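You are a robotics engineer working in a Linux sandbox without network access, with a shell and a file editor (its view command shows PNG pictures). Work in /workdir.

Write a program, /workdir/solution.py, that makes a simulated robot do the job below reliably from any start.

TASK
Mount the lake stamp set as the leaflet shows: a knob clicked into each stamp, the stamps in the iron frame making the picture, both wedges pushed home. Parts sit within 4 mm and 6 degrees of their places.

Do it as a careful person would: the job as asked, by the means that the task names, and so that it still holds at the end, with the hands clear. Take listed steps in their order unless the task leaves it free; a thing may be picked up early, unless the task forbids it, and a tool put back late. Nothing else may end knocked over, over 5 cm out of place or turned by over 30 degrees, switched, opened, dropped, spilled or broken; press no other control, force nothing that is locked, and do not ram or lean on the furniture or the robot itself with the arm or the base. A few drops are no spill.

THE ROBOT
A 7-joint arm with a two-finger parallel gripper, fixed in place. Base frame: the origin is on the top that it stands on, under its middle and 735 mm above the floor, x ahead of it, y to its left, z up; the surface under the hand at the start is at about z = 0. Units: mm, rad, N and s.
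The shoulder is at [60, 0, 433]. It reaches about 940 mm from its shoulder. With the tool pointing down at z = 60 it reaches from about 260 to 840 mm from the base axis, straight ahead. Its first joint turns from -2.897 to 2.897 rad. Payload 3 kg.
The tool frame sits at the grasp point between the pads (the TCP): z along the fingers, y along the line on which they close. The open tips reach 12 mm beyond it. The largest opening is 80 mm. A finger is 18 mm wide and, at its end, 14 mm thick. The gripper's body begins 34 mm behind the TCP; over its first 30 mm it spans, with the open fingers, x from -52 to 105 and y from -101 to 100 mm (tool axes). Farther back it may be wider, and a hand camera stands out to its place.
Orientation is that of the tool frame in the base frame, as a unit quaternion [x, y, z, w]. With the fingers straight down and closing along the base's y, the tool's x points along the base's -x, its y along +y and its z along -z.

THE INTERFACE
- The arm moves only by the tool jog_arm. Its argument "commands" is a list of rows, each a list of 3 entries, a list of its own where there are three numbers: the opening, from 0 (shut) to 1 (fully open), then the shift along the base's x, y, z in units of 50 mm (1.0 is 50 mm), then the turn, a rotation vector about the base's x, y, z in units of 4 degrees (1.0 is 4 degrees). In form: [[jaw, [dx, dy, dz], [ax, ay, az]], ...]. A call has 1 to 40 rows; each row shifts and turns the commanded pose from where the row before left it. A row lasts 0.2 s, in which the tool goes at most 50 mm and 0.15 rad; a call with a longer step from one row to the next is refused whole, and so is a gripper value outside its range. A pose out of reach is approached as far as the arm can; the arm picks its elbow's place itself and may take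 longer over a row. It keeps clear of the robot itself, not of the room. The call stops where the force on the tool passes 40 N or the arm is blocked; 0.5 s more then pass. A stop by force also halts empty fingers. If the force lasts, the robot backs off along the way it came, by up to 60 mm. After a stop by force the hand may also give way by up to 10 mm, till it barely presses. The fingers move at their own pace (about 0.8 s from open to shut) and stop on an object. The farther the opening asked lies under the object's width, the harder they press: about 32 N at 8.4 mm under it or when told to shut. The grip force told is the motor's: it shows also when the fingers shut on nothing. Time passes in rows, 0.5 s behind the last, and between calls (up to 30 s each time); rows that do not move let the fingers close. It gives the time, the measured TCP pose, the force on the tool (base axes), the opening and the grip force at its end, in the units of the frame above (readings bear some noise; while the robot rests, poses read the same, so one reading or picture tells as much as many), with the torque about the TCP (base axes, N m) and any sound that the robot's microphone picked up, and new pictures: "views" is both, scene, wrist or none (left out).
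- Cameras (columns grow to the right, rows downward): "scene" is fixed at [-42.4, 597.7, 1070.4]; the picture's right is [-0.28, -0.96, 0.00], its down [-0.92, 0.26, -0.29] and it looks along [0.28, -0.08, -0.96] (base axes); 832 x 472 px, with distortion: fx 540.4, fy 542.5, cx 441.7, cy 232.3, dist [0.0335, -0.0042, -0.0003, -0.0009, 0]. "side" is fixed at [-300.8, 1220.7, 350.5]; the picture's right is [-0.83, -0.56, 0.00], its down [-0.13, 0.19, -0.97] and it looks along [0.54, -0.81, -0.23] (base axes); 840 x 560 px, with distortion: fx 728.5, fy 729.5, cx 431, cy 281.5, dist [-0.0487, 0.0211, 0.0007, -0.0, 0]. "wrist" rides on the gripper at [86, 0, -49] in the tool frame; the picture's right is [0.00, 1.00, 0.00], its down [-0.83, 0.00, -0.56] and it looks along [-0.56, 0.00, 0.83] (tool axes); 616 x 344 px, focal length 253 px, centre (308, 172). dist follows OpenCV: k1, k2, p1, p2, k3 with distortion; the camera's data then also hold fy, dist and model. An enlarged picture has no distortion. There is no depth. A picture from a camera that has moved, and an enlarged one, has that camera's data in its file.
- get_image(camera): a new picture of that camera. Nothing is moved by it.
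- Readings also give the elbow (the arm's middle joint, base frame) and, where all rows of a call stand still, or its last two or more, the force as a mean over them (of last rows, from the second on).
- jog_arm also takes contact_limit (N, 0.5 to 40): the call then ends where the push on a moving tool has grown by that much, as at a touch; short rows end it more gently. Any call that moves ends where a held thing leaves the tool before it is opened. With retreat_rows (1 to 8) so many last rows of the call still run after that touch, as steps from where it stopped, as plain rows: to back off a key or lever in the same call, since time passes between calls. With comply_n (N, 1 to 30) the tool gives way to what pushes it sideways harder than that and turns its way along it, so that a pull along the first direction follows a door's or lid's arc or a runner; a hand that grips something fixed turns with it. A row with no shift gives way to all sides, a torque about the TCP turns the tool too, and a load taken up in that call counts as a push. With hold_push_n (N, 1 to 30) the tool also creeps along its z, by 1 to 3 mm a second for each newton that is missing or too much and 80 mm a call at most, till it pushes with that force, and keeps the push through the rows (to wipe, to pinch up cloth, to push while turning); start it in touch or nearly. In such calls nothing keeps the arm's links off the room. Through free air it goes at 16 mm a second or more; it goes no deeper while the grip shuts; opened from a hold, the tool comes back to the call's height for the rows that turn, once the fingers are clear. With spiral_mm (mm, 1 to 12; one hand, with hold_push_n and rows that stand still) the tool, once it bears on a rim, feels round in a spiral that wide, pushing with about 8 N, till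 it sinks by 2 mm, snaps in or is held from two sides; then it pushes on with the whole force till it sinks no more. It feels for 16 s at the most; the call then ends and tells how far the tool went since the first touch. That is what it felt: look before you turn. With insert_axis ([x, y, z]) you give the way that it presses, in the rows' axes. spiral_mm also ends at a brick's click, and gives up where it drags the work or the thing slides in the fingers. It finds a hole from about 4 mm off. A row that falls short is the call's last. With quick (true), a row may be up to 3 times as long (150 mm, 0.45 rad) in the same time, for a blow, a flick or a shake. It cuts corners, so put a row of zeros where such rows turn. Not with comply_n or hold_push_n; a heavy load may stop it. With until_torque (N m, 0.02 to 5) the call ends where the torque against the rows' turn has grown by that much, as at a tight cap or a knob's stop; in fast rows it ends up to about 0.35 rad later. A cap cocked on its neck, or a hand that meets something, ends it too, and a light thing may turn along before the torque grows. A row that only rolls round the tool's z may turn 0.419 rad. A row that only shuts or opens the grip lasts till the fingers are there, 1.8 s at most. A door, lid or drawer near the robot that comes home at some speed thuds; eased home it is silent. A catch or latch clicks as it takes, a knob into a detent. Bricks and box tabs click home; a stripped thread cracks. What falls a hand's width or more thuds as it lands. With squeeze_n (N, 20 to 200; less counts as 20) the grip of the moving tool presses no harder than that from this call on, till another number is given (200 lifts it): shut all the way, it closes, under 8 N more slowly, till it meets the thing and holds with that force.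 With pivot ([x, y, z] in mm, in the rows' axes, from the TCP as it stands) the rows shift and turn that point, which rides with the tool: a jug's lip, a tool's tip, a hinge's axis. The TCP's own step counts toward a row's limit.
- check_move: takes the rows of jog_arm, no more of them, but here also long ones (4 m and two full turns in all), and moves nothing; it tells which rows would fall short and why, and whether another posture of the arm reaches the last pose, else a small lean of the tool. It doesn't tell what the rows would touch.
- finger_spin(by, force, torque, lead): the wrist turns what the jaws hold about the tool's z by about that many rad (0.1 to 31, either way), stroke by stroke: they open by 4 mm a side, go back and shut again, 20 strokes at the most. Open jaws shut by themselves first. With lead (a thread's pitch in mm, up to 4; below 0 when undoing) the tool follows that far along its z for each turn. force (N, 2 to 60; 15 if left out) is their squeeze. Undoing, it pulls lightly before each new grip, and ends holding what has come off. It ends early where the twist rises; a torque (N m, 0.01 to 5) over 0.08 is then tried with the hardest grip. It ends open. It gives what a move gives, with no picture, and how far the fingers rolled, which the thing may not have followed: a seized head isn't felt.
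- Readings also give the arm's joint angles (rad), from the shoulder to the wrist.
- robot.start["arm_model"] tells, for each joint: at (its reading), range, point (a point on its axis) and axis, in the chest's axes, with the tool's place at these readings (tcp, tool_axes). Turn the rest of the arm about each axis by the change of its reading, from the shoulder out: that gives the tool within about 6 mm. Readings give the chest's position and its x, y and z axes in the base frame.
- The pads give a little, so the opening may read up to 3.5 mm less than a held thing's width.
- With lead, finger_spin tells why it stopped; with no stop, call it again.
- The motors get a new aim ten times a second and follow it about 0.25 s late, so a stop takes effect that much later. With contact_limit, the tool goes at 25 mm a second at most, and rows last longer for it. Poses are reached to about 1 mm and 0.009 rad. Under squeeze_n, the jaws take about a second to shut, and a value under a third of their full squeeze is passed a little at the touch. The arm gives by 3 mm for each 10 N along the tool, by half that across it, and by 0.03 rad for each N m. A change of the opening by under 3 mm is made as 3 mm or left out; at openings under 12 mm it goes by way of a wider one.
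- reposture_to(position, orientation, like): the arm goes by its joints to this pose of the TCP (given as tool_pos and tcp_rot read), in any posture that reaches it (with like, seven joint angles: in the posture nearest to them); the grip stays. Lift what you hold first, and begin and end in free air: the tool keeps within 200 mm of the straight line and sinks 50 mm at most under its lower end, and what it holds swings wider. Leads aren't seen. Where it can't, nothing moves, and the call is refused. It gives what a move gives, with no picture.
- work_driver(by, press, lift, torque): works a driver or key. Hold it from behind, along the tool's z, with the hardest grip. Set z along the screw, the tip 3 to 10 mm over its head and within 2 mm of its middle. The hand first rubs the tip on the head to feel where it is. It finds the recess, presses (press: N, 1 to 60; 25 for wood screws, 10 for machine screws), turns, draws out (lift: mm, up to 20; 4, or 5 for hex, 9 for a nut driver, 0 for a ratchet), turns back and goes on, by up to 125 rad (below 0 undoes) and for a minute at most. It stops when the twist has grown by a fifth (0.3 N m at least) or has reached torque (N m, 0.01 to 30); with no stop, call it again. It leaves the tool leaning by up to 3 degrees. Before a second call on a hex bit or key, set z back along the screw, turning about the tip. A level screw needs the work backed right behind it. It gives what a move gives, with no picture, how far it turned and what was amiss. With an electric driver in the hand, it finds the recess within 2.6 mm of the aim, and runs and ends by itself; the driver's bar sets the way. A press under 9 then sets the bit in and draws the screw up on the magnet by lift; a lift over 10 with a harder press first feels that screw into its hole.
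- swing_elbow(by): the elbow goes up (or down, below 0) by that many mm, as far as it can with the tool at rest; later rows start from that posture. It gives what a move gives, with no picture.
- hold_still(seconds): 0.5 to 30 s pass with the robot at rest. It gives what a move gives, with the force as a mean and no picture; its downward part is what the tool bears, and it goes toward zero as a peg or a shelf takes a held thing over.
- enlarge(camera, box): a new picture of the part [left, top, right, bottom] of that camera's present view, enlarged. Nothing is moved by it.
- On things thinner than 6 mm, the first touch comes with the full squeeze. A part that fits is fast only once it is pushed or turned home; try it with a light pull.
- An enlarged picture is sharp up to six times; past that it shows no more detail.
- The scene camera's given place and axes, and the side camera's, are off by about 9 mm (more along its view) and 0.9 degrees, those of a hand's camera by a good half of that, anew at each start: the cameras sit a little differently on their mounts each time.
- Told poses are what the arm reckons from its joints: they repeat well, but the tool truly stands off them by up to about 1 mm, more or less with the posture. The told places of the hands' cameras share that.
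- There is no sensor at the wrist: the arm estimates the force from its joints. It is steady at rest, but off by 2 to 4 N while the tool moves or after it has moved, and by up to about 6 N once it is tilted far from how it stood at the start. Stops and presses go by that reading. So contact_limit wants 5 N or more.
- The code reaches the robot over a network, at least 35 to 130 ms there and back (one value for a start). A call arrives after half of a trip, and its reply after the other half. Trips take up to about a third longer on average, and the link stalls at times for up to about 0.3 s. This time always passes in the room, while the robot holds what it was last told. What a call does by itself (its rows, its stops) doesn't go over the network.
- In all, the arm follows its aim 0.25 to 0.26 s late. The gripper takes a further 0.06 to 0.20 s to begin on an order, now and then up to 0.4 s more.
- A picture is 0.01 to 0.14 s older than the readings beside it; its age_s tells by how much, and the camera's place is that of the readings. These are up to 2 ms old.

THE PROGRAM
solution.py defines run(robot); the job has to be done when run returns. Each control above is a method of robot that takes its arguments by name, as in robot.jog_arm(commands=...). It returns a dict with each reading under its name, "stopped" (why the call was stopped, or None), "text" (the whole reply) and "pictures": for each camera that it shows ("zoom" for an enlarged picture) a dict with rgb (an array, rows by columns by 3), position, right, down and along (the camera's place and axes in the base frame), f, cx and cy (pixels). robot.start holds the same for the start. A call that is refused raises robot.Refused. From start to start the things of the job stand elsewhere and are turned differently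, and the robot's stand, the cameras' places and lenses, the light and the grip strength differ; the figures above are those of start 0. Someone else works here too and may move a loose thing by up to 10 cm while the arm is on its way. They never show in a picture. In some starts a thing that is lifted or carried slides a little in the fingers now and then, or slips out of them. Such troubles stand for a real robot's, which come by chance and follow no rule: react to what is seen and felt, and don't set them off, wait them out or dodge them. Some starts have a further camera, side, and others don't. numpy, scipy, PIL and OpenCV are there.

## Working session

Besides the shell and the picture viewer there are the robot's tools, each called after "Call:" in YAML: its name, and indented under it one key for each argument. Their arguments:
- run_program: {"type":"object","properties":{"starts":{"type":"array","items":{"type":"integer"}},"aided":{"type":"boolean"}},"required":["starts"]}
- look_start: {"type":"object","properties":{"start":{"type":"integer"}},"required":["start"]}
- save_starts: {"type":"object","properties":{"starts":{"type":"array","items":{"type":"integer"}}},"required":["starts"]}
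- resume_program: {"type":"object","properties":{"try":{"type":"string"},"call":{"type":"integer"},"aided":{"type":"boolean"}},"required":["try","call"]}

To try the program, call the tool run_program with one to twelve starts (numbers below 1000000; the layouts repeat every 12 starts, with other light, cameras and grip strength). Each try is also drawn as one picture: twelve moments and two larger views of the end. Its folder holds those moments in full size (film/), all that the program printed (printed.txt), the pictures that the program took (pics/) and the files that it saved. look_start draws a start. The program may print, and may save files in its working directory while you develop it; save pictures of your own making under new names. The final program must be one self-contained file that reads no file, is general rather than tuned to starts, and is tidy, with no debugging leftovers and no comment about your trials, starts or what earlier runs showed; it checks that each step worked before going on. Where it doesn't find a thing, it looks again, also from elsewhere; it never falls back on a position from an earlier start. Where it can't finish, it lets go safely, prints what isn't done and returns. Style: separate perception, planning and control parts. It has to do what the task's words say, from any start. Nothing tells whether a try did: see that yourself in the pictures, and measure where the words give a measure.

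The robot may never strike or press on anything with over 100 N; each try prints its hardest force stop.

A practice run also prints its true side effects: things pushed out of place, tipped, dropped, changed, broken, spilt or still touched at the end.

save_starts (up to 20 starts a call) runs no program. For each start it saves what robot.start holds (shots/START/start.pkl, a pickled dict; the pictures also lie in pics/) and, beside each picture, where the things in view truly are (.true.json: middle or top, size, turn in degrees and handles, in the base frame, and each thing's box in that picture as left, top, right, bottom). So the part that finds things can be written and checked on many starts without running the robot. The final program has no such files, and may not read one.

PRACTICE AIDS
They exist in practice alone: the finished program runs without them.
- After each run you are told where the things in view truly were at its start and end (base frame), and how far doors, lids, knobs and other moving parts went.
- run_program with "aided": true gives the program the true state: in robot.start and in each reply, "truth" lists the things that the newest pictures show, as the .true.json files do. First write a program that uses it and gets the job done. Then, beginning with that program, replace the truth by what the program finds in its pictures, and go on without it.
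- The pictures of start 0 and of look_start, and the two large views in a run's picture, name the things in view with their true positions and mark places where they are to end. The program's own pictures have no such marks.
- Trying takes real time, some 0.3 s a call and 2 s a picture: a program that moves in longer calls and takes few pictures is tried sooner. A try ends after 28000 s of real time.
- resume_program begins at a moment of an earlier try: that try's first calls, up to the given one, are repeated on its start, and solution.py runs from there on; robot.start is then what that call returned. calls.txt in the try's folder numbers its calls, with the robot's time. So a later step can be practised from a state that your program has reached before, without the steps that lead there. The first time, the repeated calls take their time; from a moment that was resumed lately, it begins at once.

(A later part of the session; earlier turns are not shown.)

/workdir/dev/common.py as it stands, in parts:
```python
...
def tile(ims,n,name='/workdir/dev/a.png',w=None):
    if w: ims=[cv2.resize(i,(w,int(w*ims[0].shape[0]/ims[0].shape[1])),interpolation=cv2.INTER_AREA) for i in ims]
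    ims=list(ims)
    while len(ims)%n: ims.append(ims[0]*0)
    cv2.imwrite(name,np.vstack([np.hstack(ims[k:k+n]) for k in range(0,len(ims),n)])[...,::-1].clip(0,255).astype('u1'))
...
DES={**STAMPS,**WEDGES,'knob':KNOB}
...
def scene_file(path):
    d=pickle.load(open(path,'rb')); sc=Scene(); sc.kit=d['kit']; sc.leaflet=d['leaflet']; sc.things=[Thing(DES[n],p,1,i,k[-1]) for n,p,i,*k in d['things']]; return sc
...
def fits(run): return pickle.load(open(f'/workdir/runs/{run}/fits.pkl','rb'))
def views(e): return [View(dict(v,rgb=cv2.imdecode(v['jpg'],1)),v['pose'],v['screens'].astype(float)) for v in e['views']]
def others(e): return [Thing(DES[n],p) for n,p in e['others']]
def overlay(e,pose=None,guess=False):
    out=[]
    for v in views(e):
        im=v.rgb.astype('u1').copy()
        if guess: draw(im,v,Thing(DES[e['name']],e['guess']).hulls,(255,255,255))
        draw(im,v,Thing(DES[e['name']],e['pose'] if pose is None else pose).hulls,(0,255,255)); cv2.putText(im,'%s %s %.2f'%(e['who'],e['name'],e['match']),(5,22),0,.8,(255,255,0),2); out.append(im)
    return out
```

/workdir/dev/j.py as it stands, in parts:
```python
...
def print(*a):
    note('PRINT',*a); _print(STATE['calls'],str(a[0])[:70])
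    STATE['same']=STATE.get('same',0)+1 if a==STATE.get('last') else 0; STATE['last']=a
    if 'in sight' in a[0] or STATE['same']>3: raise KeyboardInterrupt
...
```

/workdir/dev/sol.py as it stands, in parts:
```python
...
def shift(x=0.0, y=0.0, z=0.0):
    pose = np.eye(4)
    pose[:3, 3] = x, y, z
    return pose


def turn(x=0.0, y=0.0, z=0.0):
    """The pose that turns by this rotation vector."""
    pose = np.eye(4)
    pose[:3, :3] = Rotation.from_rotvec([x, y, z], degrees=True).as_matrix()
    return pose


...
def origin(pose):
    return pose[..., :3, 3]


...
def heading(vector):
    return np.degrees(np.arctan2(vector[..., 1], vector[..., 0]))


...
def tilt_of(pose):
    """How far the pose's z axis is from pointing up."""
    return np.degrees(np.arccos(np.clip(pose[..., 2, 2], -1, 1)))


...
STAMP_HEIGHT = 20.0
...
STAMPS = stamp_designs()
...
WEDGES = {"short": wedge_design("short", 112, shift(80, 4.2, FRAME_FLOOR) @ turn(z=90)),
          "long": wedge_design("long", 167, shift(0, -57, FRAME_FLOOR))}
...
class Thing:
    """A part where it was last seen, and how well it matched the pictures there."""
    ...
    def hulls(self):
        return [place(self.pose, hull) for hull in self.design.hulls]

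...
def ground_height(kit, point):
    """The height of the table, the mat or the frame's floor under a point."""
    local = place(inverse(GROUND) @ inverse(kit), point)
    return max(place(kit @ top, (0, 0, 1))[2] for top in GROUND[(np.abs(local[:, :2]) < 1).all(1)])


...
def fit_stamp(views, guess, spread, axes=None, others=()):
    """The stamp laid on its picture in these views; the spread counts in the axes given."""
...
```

```bash
cd /workdir; cat src/22_stamps.py | cut -c1-200 | grep -v '^ *"[A-Za-z0-9+/=]\{60,\}' ; sed -n '/^def follow_frame/,/^def [a-z_]*(/p' src/21_frame.py | head -30
```

```text
# ======================================================================================
# Perception: stamps
# ======================================================================================

PLAN_STEP = 2.0  # mm to the pixel
FACE_YAWS = range(0, 360, 5)
TONE_WEIGHTS = np.array([1.0, 2.0, 1.5], np.float32)
LEANS = [turn(z=yaw) @ turn(y=tilt) for tilt, step in ((0, 360), (28, 60), (58, 36), (88, 30))
         for yaw in range(0, 360, step)]


def plan_grid(reach):
    """Points round the origin, so many pixels of a plan to each side."""
    ticks = np.arange(-reach, reach + 1) * PLAN_STEP
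    return np.array([(x, y, 0) for y in ticks for x in ticks])


PATCH = plan_grid(21)


@functools.cache
def face(design):
    """A stamp's part of the picture, less its rim, and the points on the stamp that it covers."""
    picture = cv2.imdecode(np.frombuffer(base64.b64decode(PICTURE), np.uint8), cv2.IMREAD_COLOR)
    top = 0
    for depth, row in STAMP_ROWS:
        if design.name in row:
            width = row[design.name]
            left = sum(list(row.values())[:list(row).index(design.name)])
            x, y = np.meshgrid(np.arange(width) - (width - 1) / 2, (depth - 1) / 2 - np.arange(depth))
            rgb = picture[top:top + depth, left:left + width, ::-1].astype(np.float32)
            return rgb[1:-1, 1:-1], np.stack([x, y, 0 * x], -1)[1:-1, 1:-1]
        top += depth


@functools.cache
def turned_faces(design):
    """A face as a patch at each yaw: the masks, the mean tones, and the tones less these."""
    rgb, points = face(design)
    local = np.array([PATCH[:, :2] @ turn(z=yaw)[:2, :2] for yaw in FACE_YAWS])
    masks = (np.abs(local) <= points[0, -1, :2] - 0.5).all(-1).astype(np.float32)
    masks /= masks.sum(1, keepdims=True)
    patches = tones(sample(blurred(rgb, 1.4), (local - points[0, 0, :2]) * (1, -1))) * TONE_WEIGHTS
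    means = np.einsum("fp,fpc->fc", masks, patches)
    return masks, means, patches - means[:, None]


def face_scores(patches, design):
    """How much each patch of tones looks like a stamp's face at each yaw."""
    masks, face_means, faces = turned_faces(design)
    means = np.einsum("fp,npc->nfc", masks, patches, optimize=True)
    spreads = (patches ** 2).sum(-1) @ masks.T - (means ** 2).sum(-1)
    overlap = patches.reshape(len(patches), -1) @ (masks[..., None] * faces).reshape(len(faces), -1).T
    likeness = overlap / np.sqrt((spreads + 0.003) * np.einsum("fp,fpc->f", masks, faces ** 2))
    return likeness - 0.4 * length((means - face_means)[..., 1:])


def guess_stamps(view, middle, half, designs, leans):
    """Likely stamps round a point at the height of their holes: faces tried on each dark spot."""
    rgb, seen, points = view.plan(middle, half, PLAN_STEP)
    light = tones(blurred(rgb, 0.5))[..., 0]
    holes = points[peaks((blurred(light, 3.0) - blurred(light, 1.2) - 0.02) * seen, 7, int(8 + half / 7))]
    tone = tones(blurred(view.rgb, 1.3 * view.scale(middle))) * TONE_WEIGHTS
    guesses = []
    for lean in leans:
        spots = (holes[:, None] + place(lean, plan_grid(1))).reshape(-1, 3)
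        spots = spots[unit(origin(view.pose) - spots) @ lean[:3, 2] > 0.35]
        if len(spots):
            patches = sample(tone, view.project(spots[:, None] + place(lean, PATCH)))
            for design in designs:
                scores = face_scores(patches, design)
                spot, yaw = np.unravel_index(scores.argmax(), scores.shape)
                guesses.append(Thing(design, shift(*spots[spot]) @ lean @ turn(z=FACE_YAWS[yaw]), scores.max()))
    return sorted([guess for guess in guesses if guess.match > 0.3], key=lambda guess: -guess.match)


def line_art(rgb, weight, blur):
    """The drawing on a face, with shade and glare taken out."""
    def mean(values, sigma):
        return blurred(values * weight, sigma) / (blurred(weight, sigma) + 1e-6)

    light = np.log(rgb.mean(-1) + 6)
    disc = cv2.getStructuringElement(cv2.MORPH_ELLIPSE, (13, 13))
    ink = cv2.morphologyEx(light, cv2.MORPH_BLACKHAT, disc, borderType=cv2.BORDER_REPLICATE)
    detail = mean(ink, blur) - mean(ink, 2 + 2 * blur)
    return weight * detail / np.sqrt(mean(detail ** 2, 6) + 0.002)


def fit_stamp(views, guess, spread, axes=None, others=()):
    """The stamp laid on its picture in these views; the spread counts in the axes given."""
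    rgb, points = face(guess.design)
    axes = guess.pose if axes is None else axes
    screens = np.concatenate([NO_BOXES] + [other.boxes for other in others if other.design.kind != "stamp"])
    sharp = [blurred(view.rgb, 0.35 * view.scale(origin(guess.pose))) for view in views]
    masks = [view.sees(place(guess.pose, points), screens).astype(np.float32) for view in views]

    def arts(step, masks, blur):
        spots = place(nudged(guess.pose, axes, step), points)
        return np.ravel([line_art(sample(image, view.project(spots)), mask, blur)
                         for view, image, mask in zip(views, sharp, masks)])

    step = np.zeros(6)
    for blur in (3.0, 1.5, 0.7):
        wanted = np.ravel([line_art(rgb, mask, blur) for mask in masks])
        step = best_step(lambda x: 0.15 * (arts(x, masks, blur) - wanted), spread, step)
    masks = [mask * (length(points) > 5.5) for mask in masks]
    found, wanted = arts(step, masks, 0.9), np.ravel([line_art(rgb, mask, 0.9) for mask in masks])
    match = found @ wanted / (length(found) * length(wanted) + 1e-6) * min(1, 2 * np.mean(masks))
    return Thing(guess.design, nudged(guess.pose, axes, step), float(match))


def find_stamps(view, middle, half, designs, toppled=False):
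    """Those of these stamps whose faces a view shows round a point at their usual height. Toppled
    ones may lean any way, or lie on something."""
    guesses = guess_stamps(view, middle, half, designs, LEANS if toppled else LEANS[:1])
    if toppled:
        higher = view.on_plane(view.project(middle), middle + (0, 0, 24))
        guesses = guesses[:3] + guess_stamps(view, higher, half, designs, LEANS)[:3]
    spread = (10, 10, 15, 20, 20, 15) if toppled else (10, 10, 3, 8, 8, 15)
    found = [fit_stamp([view], guess, spread) for guess in guesses]
    return sorted([stamp for stamp in found if stamp.match > 0.58], key=lambda stamp: -stamp.match)
def follow_frame(views, kit):
    """The kit's pose, should its mat have slid a little; None if the frame's edges are unclear."""
    step = np.zeros(6)
    for reach, slide in ((3.0, 10), (2.0, 0), (1.0, 0)):
        now = kit @ nudge(step)
        rims = [Edges(view, view.rgb[..., 0] - view.rgb[..., 2] * (reach > 1), now, *frame_edges(view, now),
                      (0, 0, 1), reach, slide) for view in views]

        def misses(x):
            return 2 * np.concatenate([edges.misses(kit @ nudge(x)) for edges in rims])

        step = best_step(misses, (10, 10, 0.01, 0.01, 0.01, 3), step, "cauchy")
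    clear = (np.abs(misses(step)) < 1.4).sum() > 0.45 * sum(edges.sought for edges in rims)
    return kit @ shift(*step[:2]) @ turn(z=step[5]) if clear else None


def fit_leaflet(views, kit):
```

```bash
cd /workdir; sed -n '/^ 682 /,/^ 702 /p' runs/025_start4/notes.txt | grep "fit\|hold\|!" | cut -c1-150;  sed -n '/^ 3[0-2][0-9] .*===== treetop knob/,/^ 361 /p' runs/025_start5/notes.txt | grep -v "feel *$\|PRINT" | cut -c1-150 | head -24; cd dev; cat > t.py <<'E'
from common import *
# level fit against free fit for inspected stamps
rows=[]
for run in ('025_start0','025_start7','025_start4','025_start9'):
    sc=scene_file(f'/workdir/runs/{run}/end.pkl')
    for e in fits(run):
        if e['who']=='inspect' and e['name'] in STAMPS and e['match']>.6 and e['truth'] and (tilt_of(e['pose'])>2.2 or e['truth'].get('tilt',0)>1):
            t=Thing(DES[e['name']],e['pose']); g=ground_height(sc.kit,t.middle)
            p=shift(*origin(t.pose)[:2],g+STAMP_HEIGHT)@turn(z=heading(t.pose[:3,0]))
            r=fit_stamp(views(e),Thing(t.design,p),(3,3,1,.03,.03,4),None,others(e))
            print(run[-1],e['name'],'free %.2f tilt %.1f'%(e['match'],tilt_of(t.pose)),'level %.2f dz %.1f'%(r.match,r.pose[2,3]-p[2,3]),'true',e['truth'].get('tilt'),len({round(ground_height(sc.kit,c)) for c in t.hulls[0]}))
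E
python3 t.py
```

```text
 686 1229.2   fit check knob m0.78 at [176.4 104.3  13.3] tilt 81.0 moved [-0.1  0.1 -0. ] 0.1 #68
 689 1235.7   hold w 19.2 of 20.4
 694 1246.6   ! jog_arm stopped in row 12: the force on the tool changed b heard None f [-0.2, 0.1, 1.5] w 15.8 at [-172.2 -135.    25.2]
 702 1260.7   fit inspect knob m0.88 at [-179.6 -121.9   12.5] tilt 79.9 moved [-1.3  5.6 -1.6] 29.8 #69
0 peak free 0.92 tilt 12.8 level 0.60 dz 1.7 true 13 2
0 treetop free 0.94 tilt 9.0 level 0.48 dz 3.6 true 9 2
0 hillside free 0.96 tilt 8.5 level 0.75 dz 2.3 true 9 2
0 ripple free 0.97 tilt 2.6 level 0.96 dz -0.9 true 0 1
7 bird free 0.95 tilt 2.8 level 0.95 dz -0.5 true 0 1
7 bay free 0.94 tilt 2.4 level 0.92 dz 0.2 true 0 1
7 bay free 0.93 tilt 5.5 level 0.96 dz -0.5 true 0 1
7 bay free 0.80 tilt 8.4 level 0.97 dz 0.0 true 0 1
7 bay free 0.91 tilt 3.3 level 0.94 dz -0.4 true 0 1
7 bay free 0.96 tilt 2.2 level 0.97 dz -0.1 true 0 1
4 shore free 0.96 tilt 7.5 level 0.82 dz 3.1 true 7 2
4 bay free 0.73 tilt 9.4 level 0.91 dz 0.3 true 0 1
4 cloud free 0.91 tilt 7.3 level 0.77 dz 1.6 true 8 2
4 ripple free 0.91 tilt 5.4 level 0.94 dz -0.1 true 0 1
4 ripple free 0.87 tilt 4.5 level 0.96 dz -0.5 true 0 1
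4 ripple free 0.83 tilt 9.9 level 0.96 dz -0.7 true 0 1
4 ripple free 0.93 tilt 4.3 level 0.95 dz -0.2 true 0 1
4 ripple free 0.94 tilt 3.4 level 0.94 dz -0.6 true 0 1
4 ripple free 0.92 tilt 2.8 level 0.92 dz -0.5 true 0 1
9 bay free 0.95 tilt 4.4 level 0.96 dz -0.4 true 0 1
9 shore free 0.96 tilt 11.2 level 0.82 dz 2.5 true 10 2
```

```bash
cd /workdir; grep -h "accept.*\(short\|long\)" runs/025_start[0256]/notes.txt | cut -c14-120 | head -32; cd dev; cat > t.py <<'E'
from common import *
F=[e for e in fits('025_start6') if e['name'] in WEDGES and e['who']=='inspect']
print([(e['name'],round(e['match'],2)) for e in F])
ims=[]
for k in (0,2,-1): ims+=overlay(F[k])
tile(ims,2)
E
python3 t.py
```

```text
 accept True short m0.79 at [215.  128.1  36.8] tilt 1 err [ 0.4  0.3 -0.7] tt 0
 accept True long m0.81 at [   0.3 -121.5   35.7] tilt 1 err [ 0.7 -0.  -1.8] tt 0
 accept True short m0.81 at [215.5 129.6  36.2] tilt 1 err [ 0.5  1.1 -1.3] tt 0
 accept True short m0.86 at [214.3 129.5  36.7] tilt 0 err [ 0.3  0.3 -0.8] tt 0
 accept True short m0.77 at [215.  130.6  36.7] tilt 2 err [ 0.4  0.6 -0.8] tt 2
 accept True short m0.81 at [78.6  4.9 43.1] tilt 1 err [-0.1  0.1  0.5] tt 0
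 accept True long m0.84 at [  -1.2 -121.3   36.2] tilt 1 err [-1.3  0.9 -1.3] tt 0
 accept True long m0.84 at [   0.4 -120.9   35.9] tilt 1 err [-0.9  0.3 -1.7] tt 0
 accept True long m0.71 at [ -1.1 -54.7  41.8] tilt 1 err [-0.8 -0.2 -0.8] tt 0
 accept True long m0.70 at [ -1.3 -54.2  45.8] tilt 3 err [0.8 1.  3.2] tt 0
 accept True short m0.80 at [215.  128.1  37.4] tilt 0 err [-0.   0.1 -0.9] tt 0
 accept True long m0.70 at [   0.1 -122.2   37.4] tilt 1 err [-0.3  0.  -0.8] tt 0
 accept True short m0.83 at [79.8  5.2 43.2] tilt 3 err [ 0.1 -0.7 -0.1] tt 3
 accept True long m0.68 at [ -1.2 -55.9  42.6] tilt 1 err [-0.   0.3 -0.7] tt 0
 accept True short m0.81 at [214.9 128.2  37.9] tilt 0 err [ 0.3 -0.  -0.4] tt 0
 accept True long m0.73 at [   0.3 -122.    38.6] tilt 1 err [ 0.2 -0.4  0.3] tt 0
 accept True short m0.85 at [80.2  4.9 43.4] tilt 0 err [-0.6  0.4  0.1] tt 0
 accept True long m0.76 at [ -2.  -54.9  43.5] tilt 1 err [0.3 0.8 0.2] tt 0
 accept True short m0.83 at [214.4 128.9  36.8] tilt 1 err [-0.1 -0.3 -1.4] tt 0
 accept True long m0.83 at [   0.5 -120.7   36.6] tilt 2 err [ 0.8 -1.4 -1.6] tt 0
 accept True short m0.82 at [80.   5.2 43.7] tilt 1 err [0.1 0.1 0.5] tt 0
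 accept True long m0.77 at [ -0.4 -57.6  41.7] tilt 2 err [-1.1 -0.6 -1.5] tt 0
 accept True long m0.76 at [ -1.1 -57.1  41.4] tilt 2 err [-1.3 -0.5 -1.8] tt 0
 accept True long m0.86 at [   0.4 -120.6   37.1] tilt 4 err [-0.  -0.4 -1.1] tt 3
 accept True long m0.77 at [ -1.2 -57.6  42.5] tilt 3 err [-0.3  0.6 -0.7] tt 2
[('short', 0.83), ('long', 0.83), ('short', 0.82), ('long', 0.77), ('long', 0.76), ('long', 0.86), ('long', 0.77)]
```

View /workdir/dev/a.png

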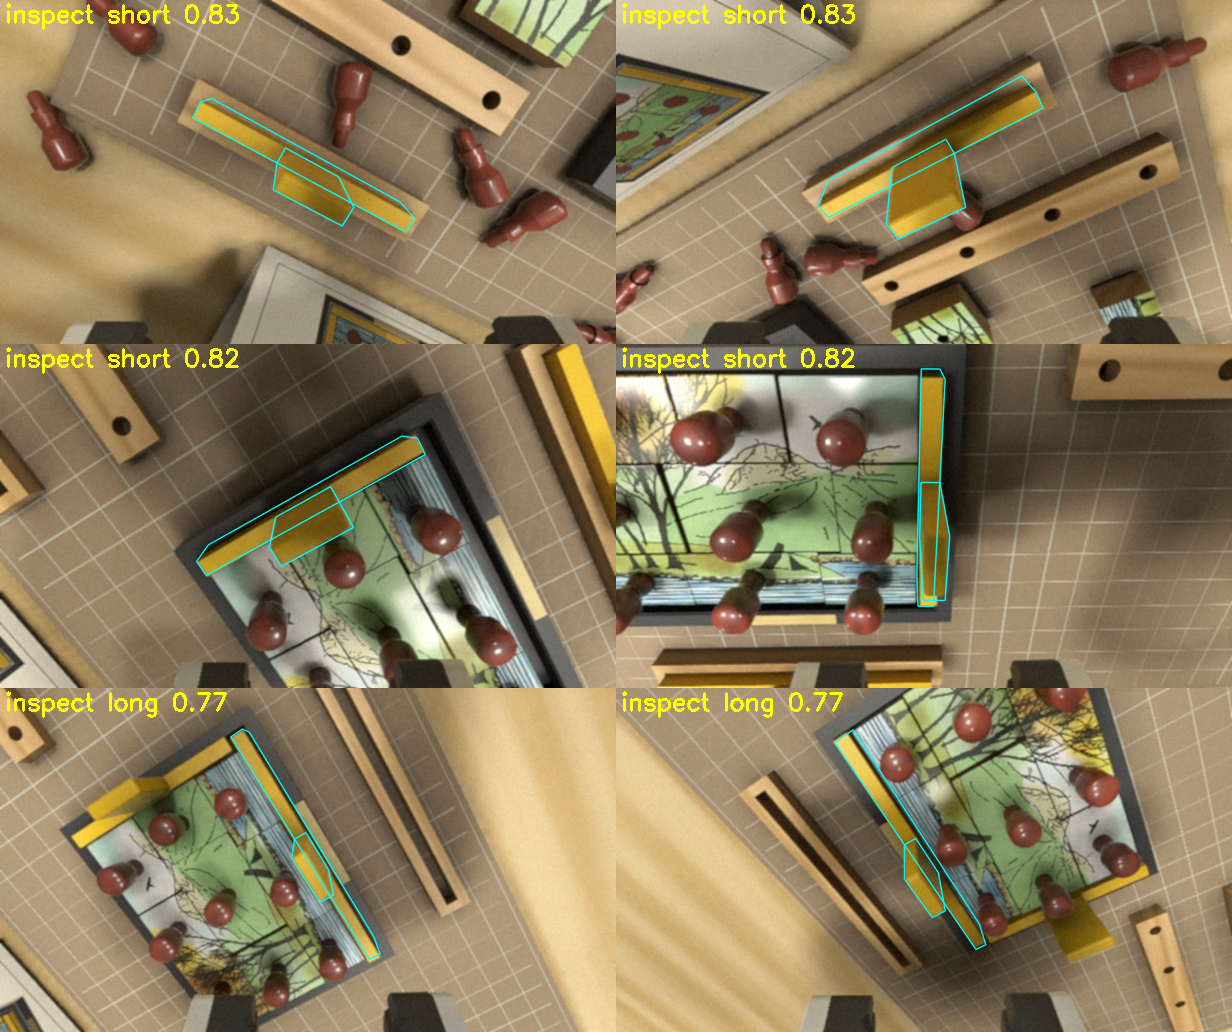

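```bash
cd /workdir; awk '$1>=322 && $1<=345' runs/025_start5/notes.txt | grep -v "feel *$\|PRINT" | cut -c1-170 | head -16; sed -n '/^def spot_kit/,/^def [a-z_]*(/p' src/21_frame.py; sed -n '/^class View/,/def project/p' src/20_view.py
```

```text
 323  590.0   ! jog_arm stopped in row 9: the force on the tool changed by heard None f [1.4, -0.9, -2.0] w 16.0 at [-55.   44.2  66.5]
 323  590.0    feel -> 9.7 f [ 1.4 -0.9 -2. ] w 16.0
 326  594.5   ! jog_arm stopped in row 9: the force on the tool changed by heard None f [3.0, -2.3, 0.5] w 16.0 at [-51.5  42.5  66. ]
 326  594.5    feel -> 9.2 f [ 3.  -2.3  0.5] w 16.0
 329  599.1   ! jog_arm stopped in row 10: the force on the tool changed b heard None f [0.9, -1.1, -0.1] w 16.0 at [-54.   42.7  65.4]
 329  599.1    feel -> 8.7 f [ 0.9 -1.1 -0.1] w 16.0
 332  604.1   ! jog_arm stopped in row 11: the force on the tool changed b heard None f [1.6, -4.4, -1.8] w 16.0 at [-55.2  45.   64.4]
 332  604.1    feel -> 8.2 f [ 1.6 -4.4 -1.8] w 16.0
 335  608.9    feel -> 6.6 f [2.3 0.  8.7] w 16.0
 336  609.9   SETBACK in click_knob the arm has stopped 7 mm short
 336  609.9 ===== treetop knob
 337  611.1 ===== putting back
 337  611.1 stand
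 341  622.3   ! jog_arm stopped in row 10: the force on the tool changed b heard None f [1.3, -3.1, 0.3] w 16.0 at [-114.5  124.4   50.8]
 341  622.3    feel -> 6.2 f [ 1.3 -3.1  0.3] w 16.0
 344  626.8   ! jog_arm stopped in row 9: the force on the tool changed by heard None f [0.9, -2.9, -1.1] w 16.0 at [-114.3  122.7   50.8]
def spot_kit(view, middle=(300, 200), half=800, step=4.0):
    """The kit's rough pose, from the grey frame between the yellow wedges, and a score for it."""
    rgb, seen, points = view.plan(np.array([*middle, FRAME_TOP]), half, step)
    grey, yellow = greyness(rgb) * seen, yellowness(rgb) * seen
    ticks = np.arange(-320, 321, step)
    grid = np.stack(np.meshgrid(ticks, ticks), -1)

    def patch(local, x, y, width, depth):
        inside = (np.abs(local - (x, y)) <= (width / 2, depth / 2)).all(-1)
        return inside.astype(np.float32)

    def contrast(local, x, y, width, depth, rim):
        core = patch(local, x, y, width, depth)
        ring = patch(local, x, y, width + 2 * rim, depth + 2 * rim) - core
        return core / core.sum() - ring / ring.sum()

    best = (-1.0, None)
    for angle in range(0, 360, 3):
        local = grid @ turn(z=angle)[:2, :2]
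        wedges = sum(contrast(local, *origin(WEDGE_RESTS[name])[:2], design.size[0], 30, 25)
                     for name, design in WEDGES.items())
        score = cv2.filter2D(grey, -1, contrast(local, 0, 0, *FRAME_OUTER, 20), borderType=0)
        score += 0.7 * cv2.filter2D(yellow, -1, wedges, borderType=0)
        peak = np.unravel_index(score.argmax(), score.shape)
        if score[peak] > best[0]:
            best = (float(score[peak]), shift(*points[peak][:2]) @ turn(z=angle))
    return best[1], best[0]


def rim_points(width, depth, y=0.0, spacing=9.0):
class View:
    """A picture with its camera's pose (x right, y down, z along), as told unless one is given.

    Its screens are boxes round the things that may hide what lies behind them.
    """

    def __init__(self, picture, pose=None, screens=NO_BOXES):
        self.rgb, self.screens = np.asarray(picture["rgb"], np.float32), screens
        if pose is None:
            axes = np.column_stack([picture[name] for name in ("right", "down", "along")])
            pose = shift(*picture["position"])
            pose[:3, :3] = Rotation.from_matrix(axes).as_matrix()
        self.pose = pose
        self.focus = np.array([picture["f"], picture.get("fy", picture["f"])])
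        self.centre = np.array([picture["cx"], picture["cy"]]) - 0.5
        self.radial = picture.get("dist", (0, 0))[:2]
        self.size = np.array(self.rgb.shape[1::-1])

    def project(self, points, pose=None):
```

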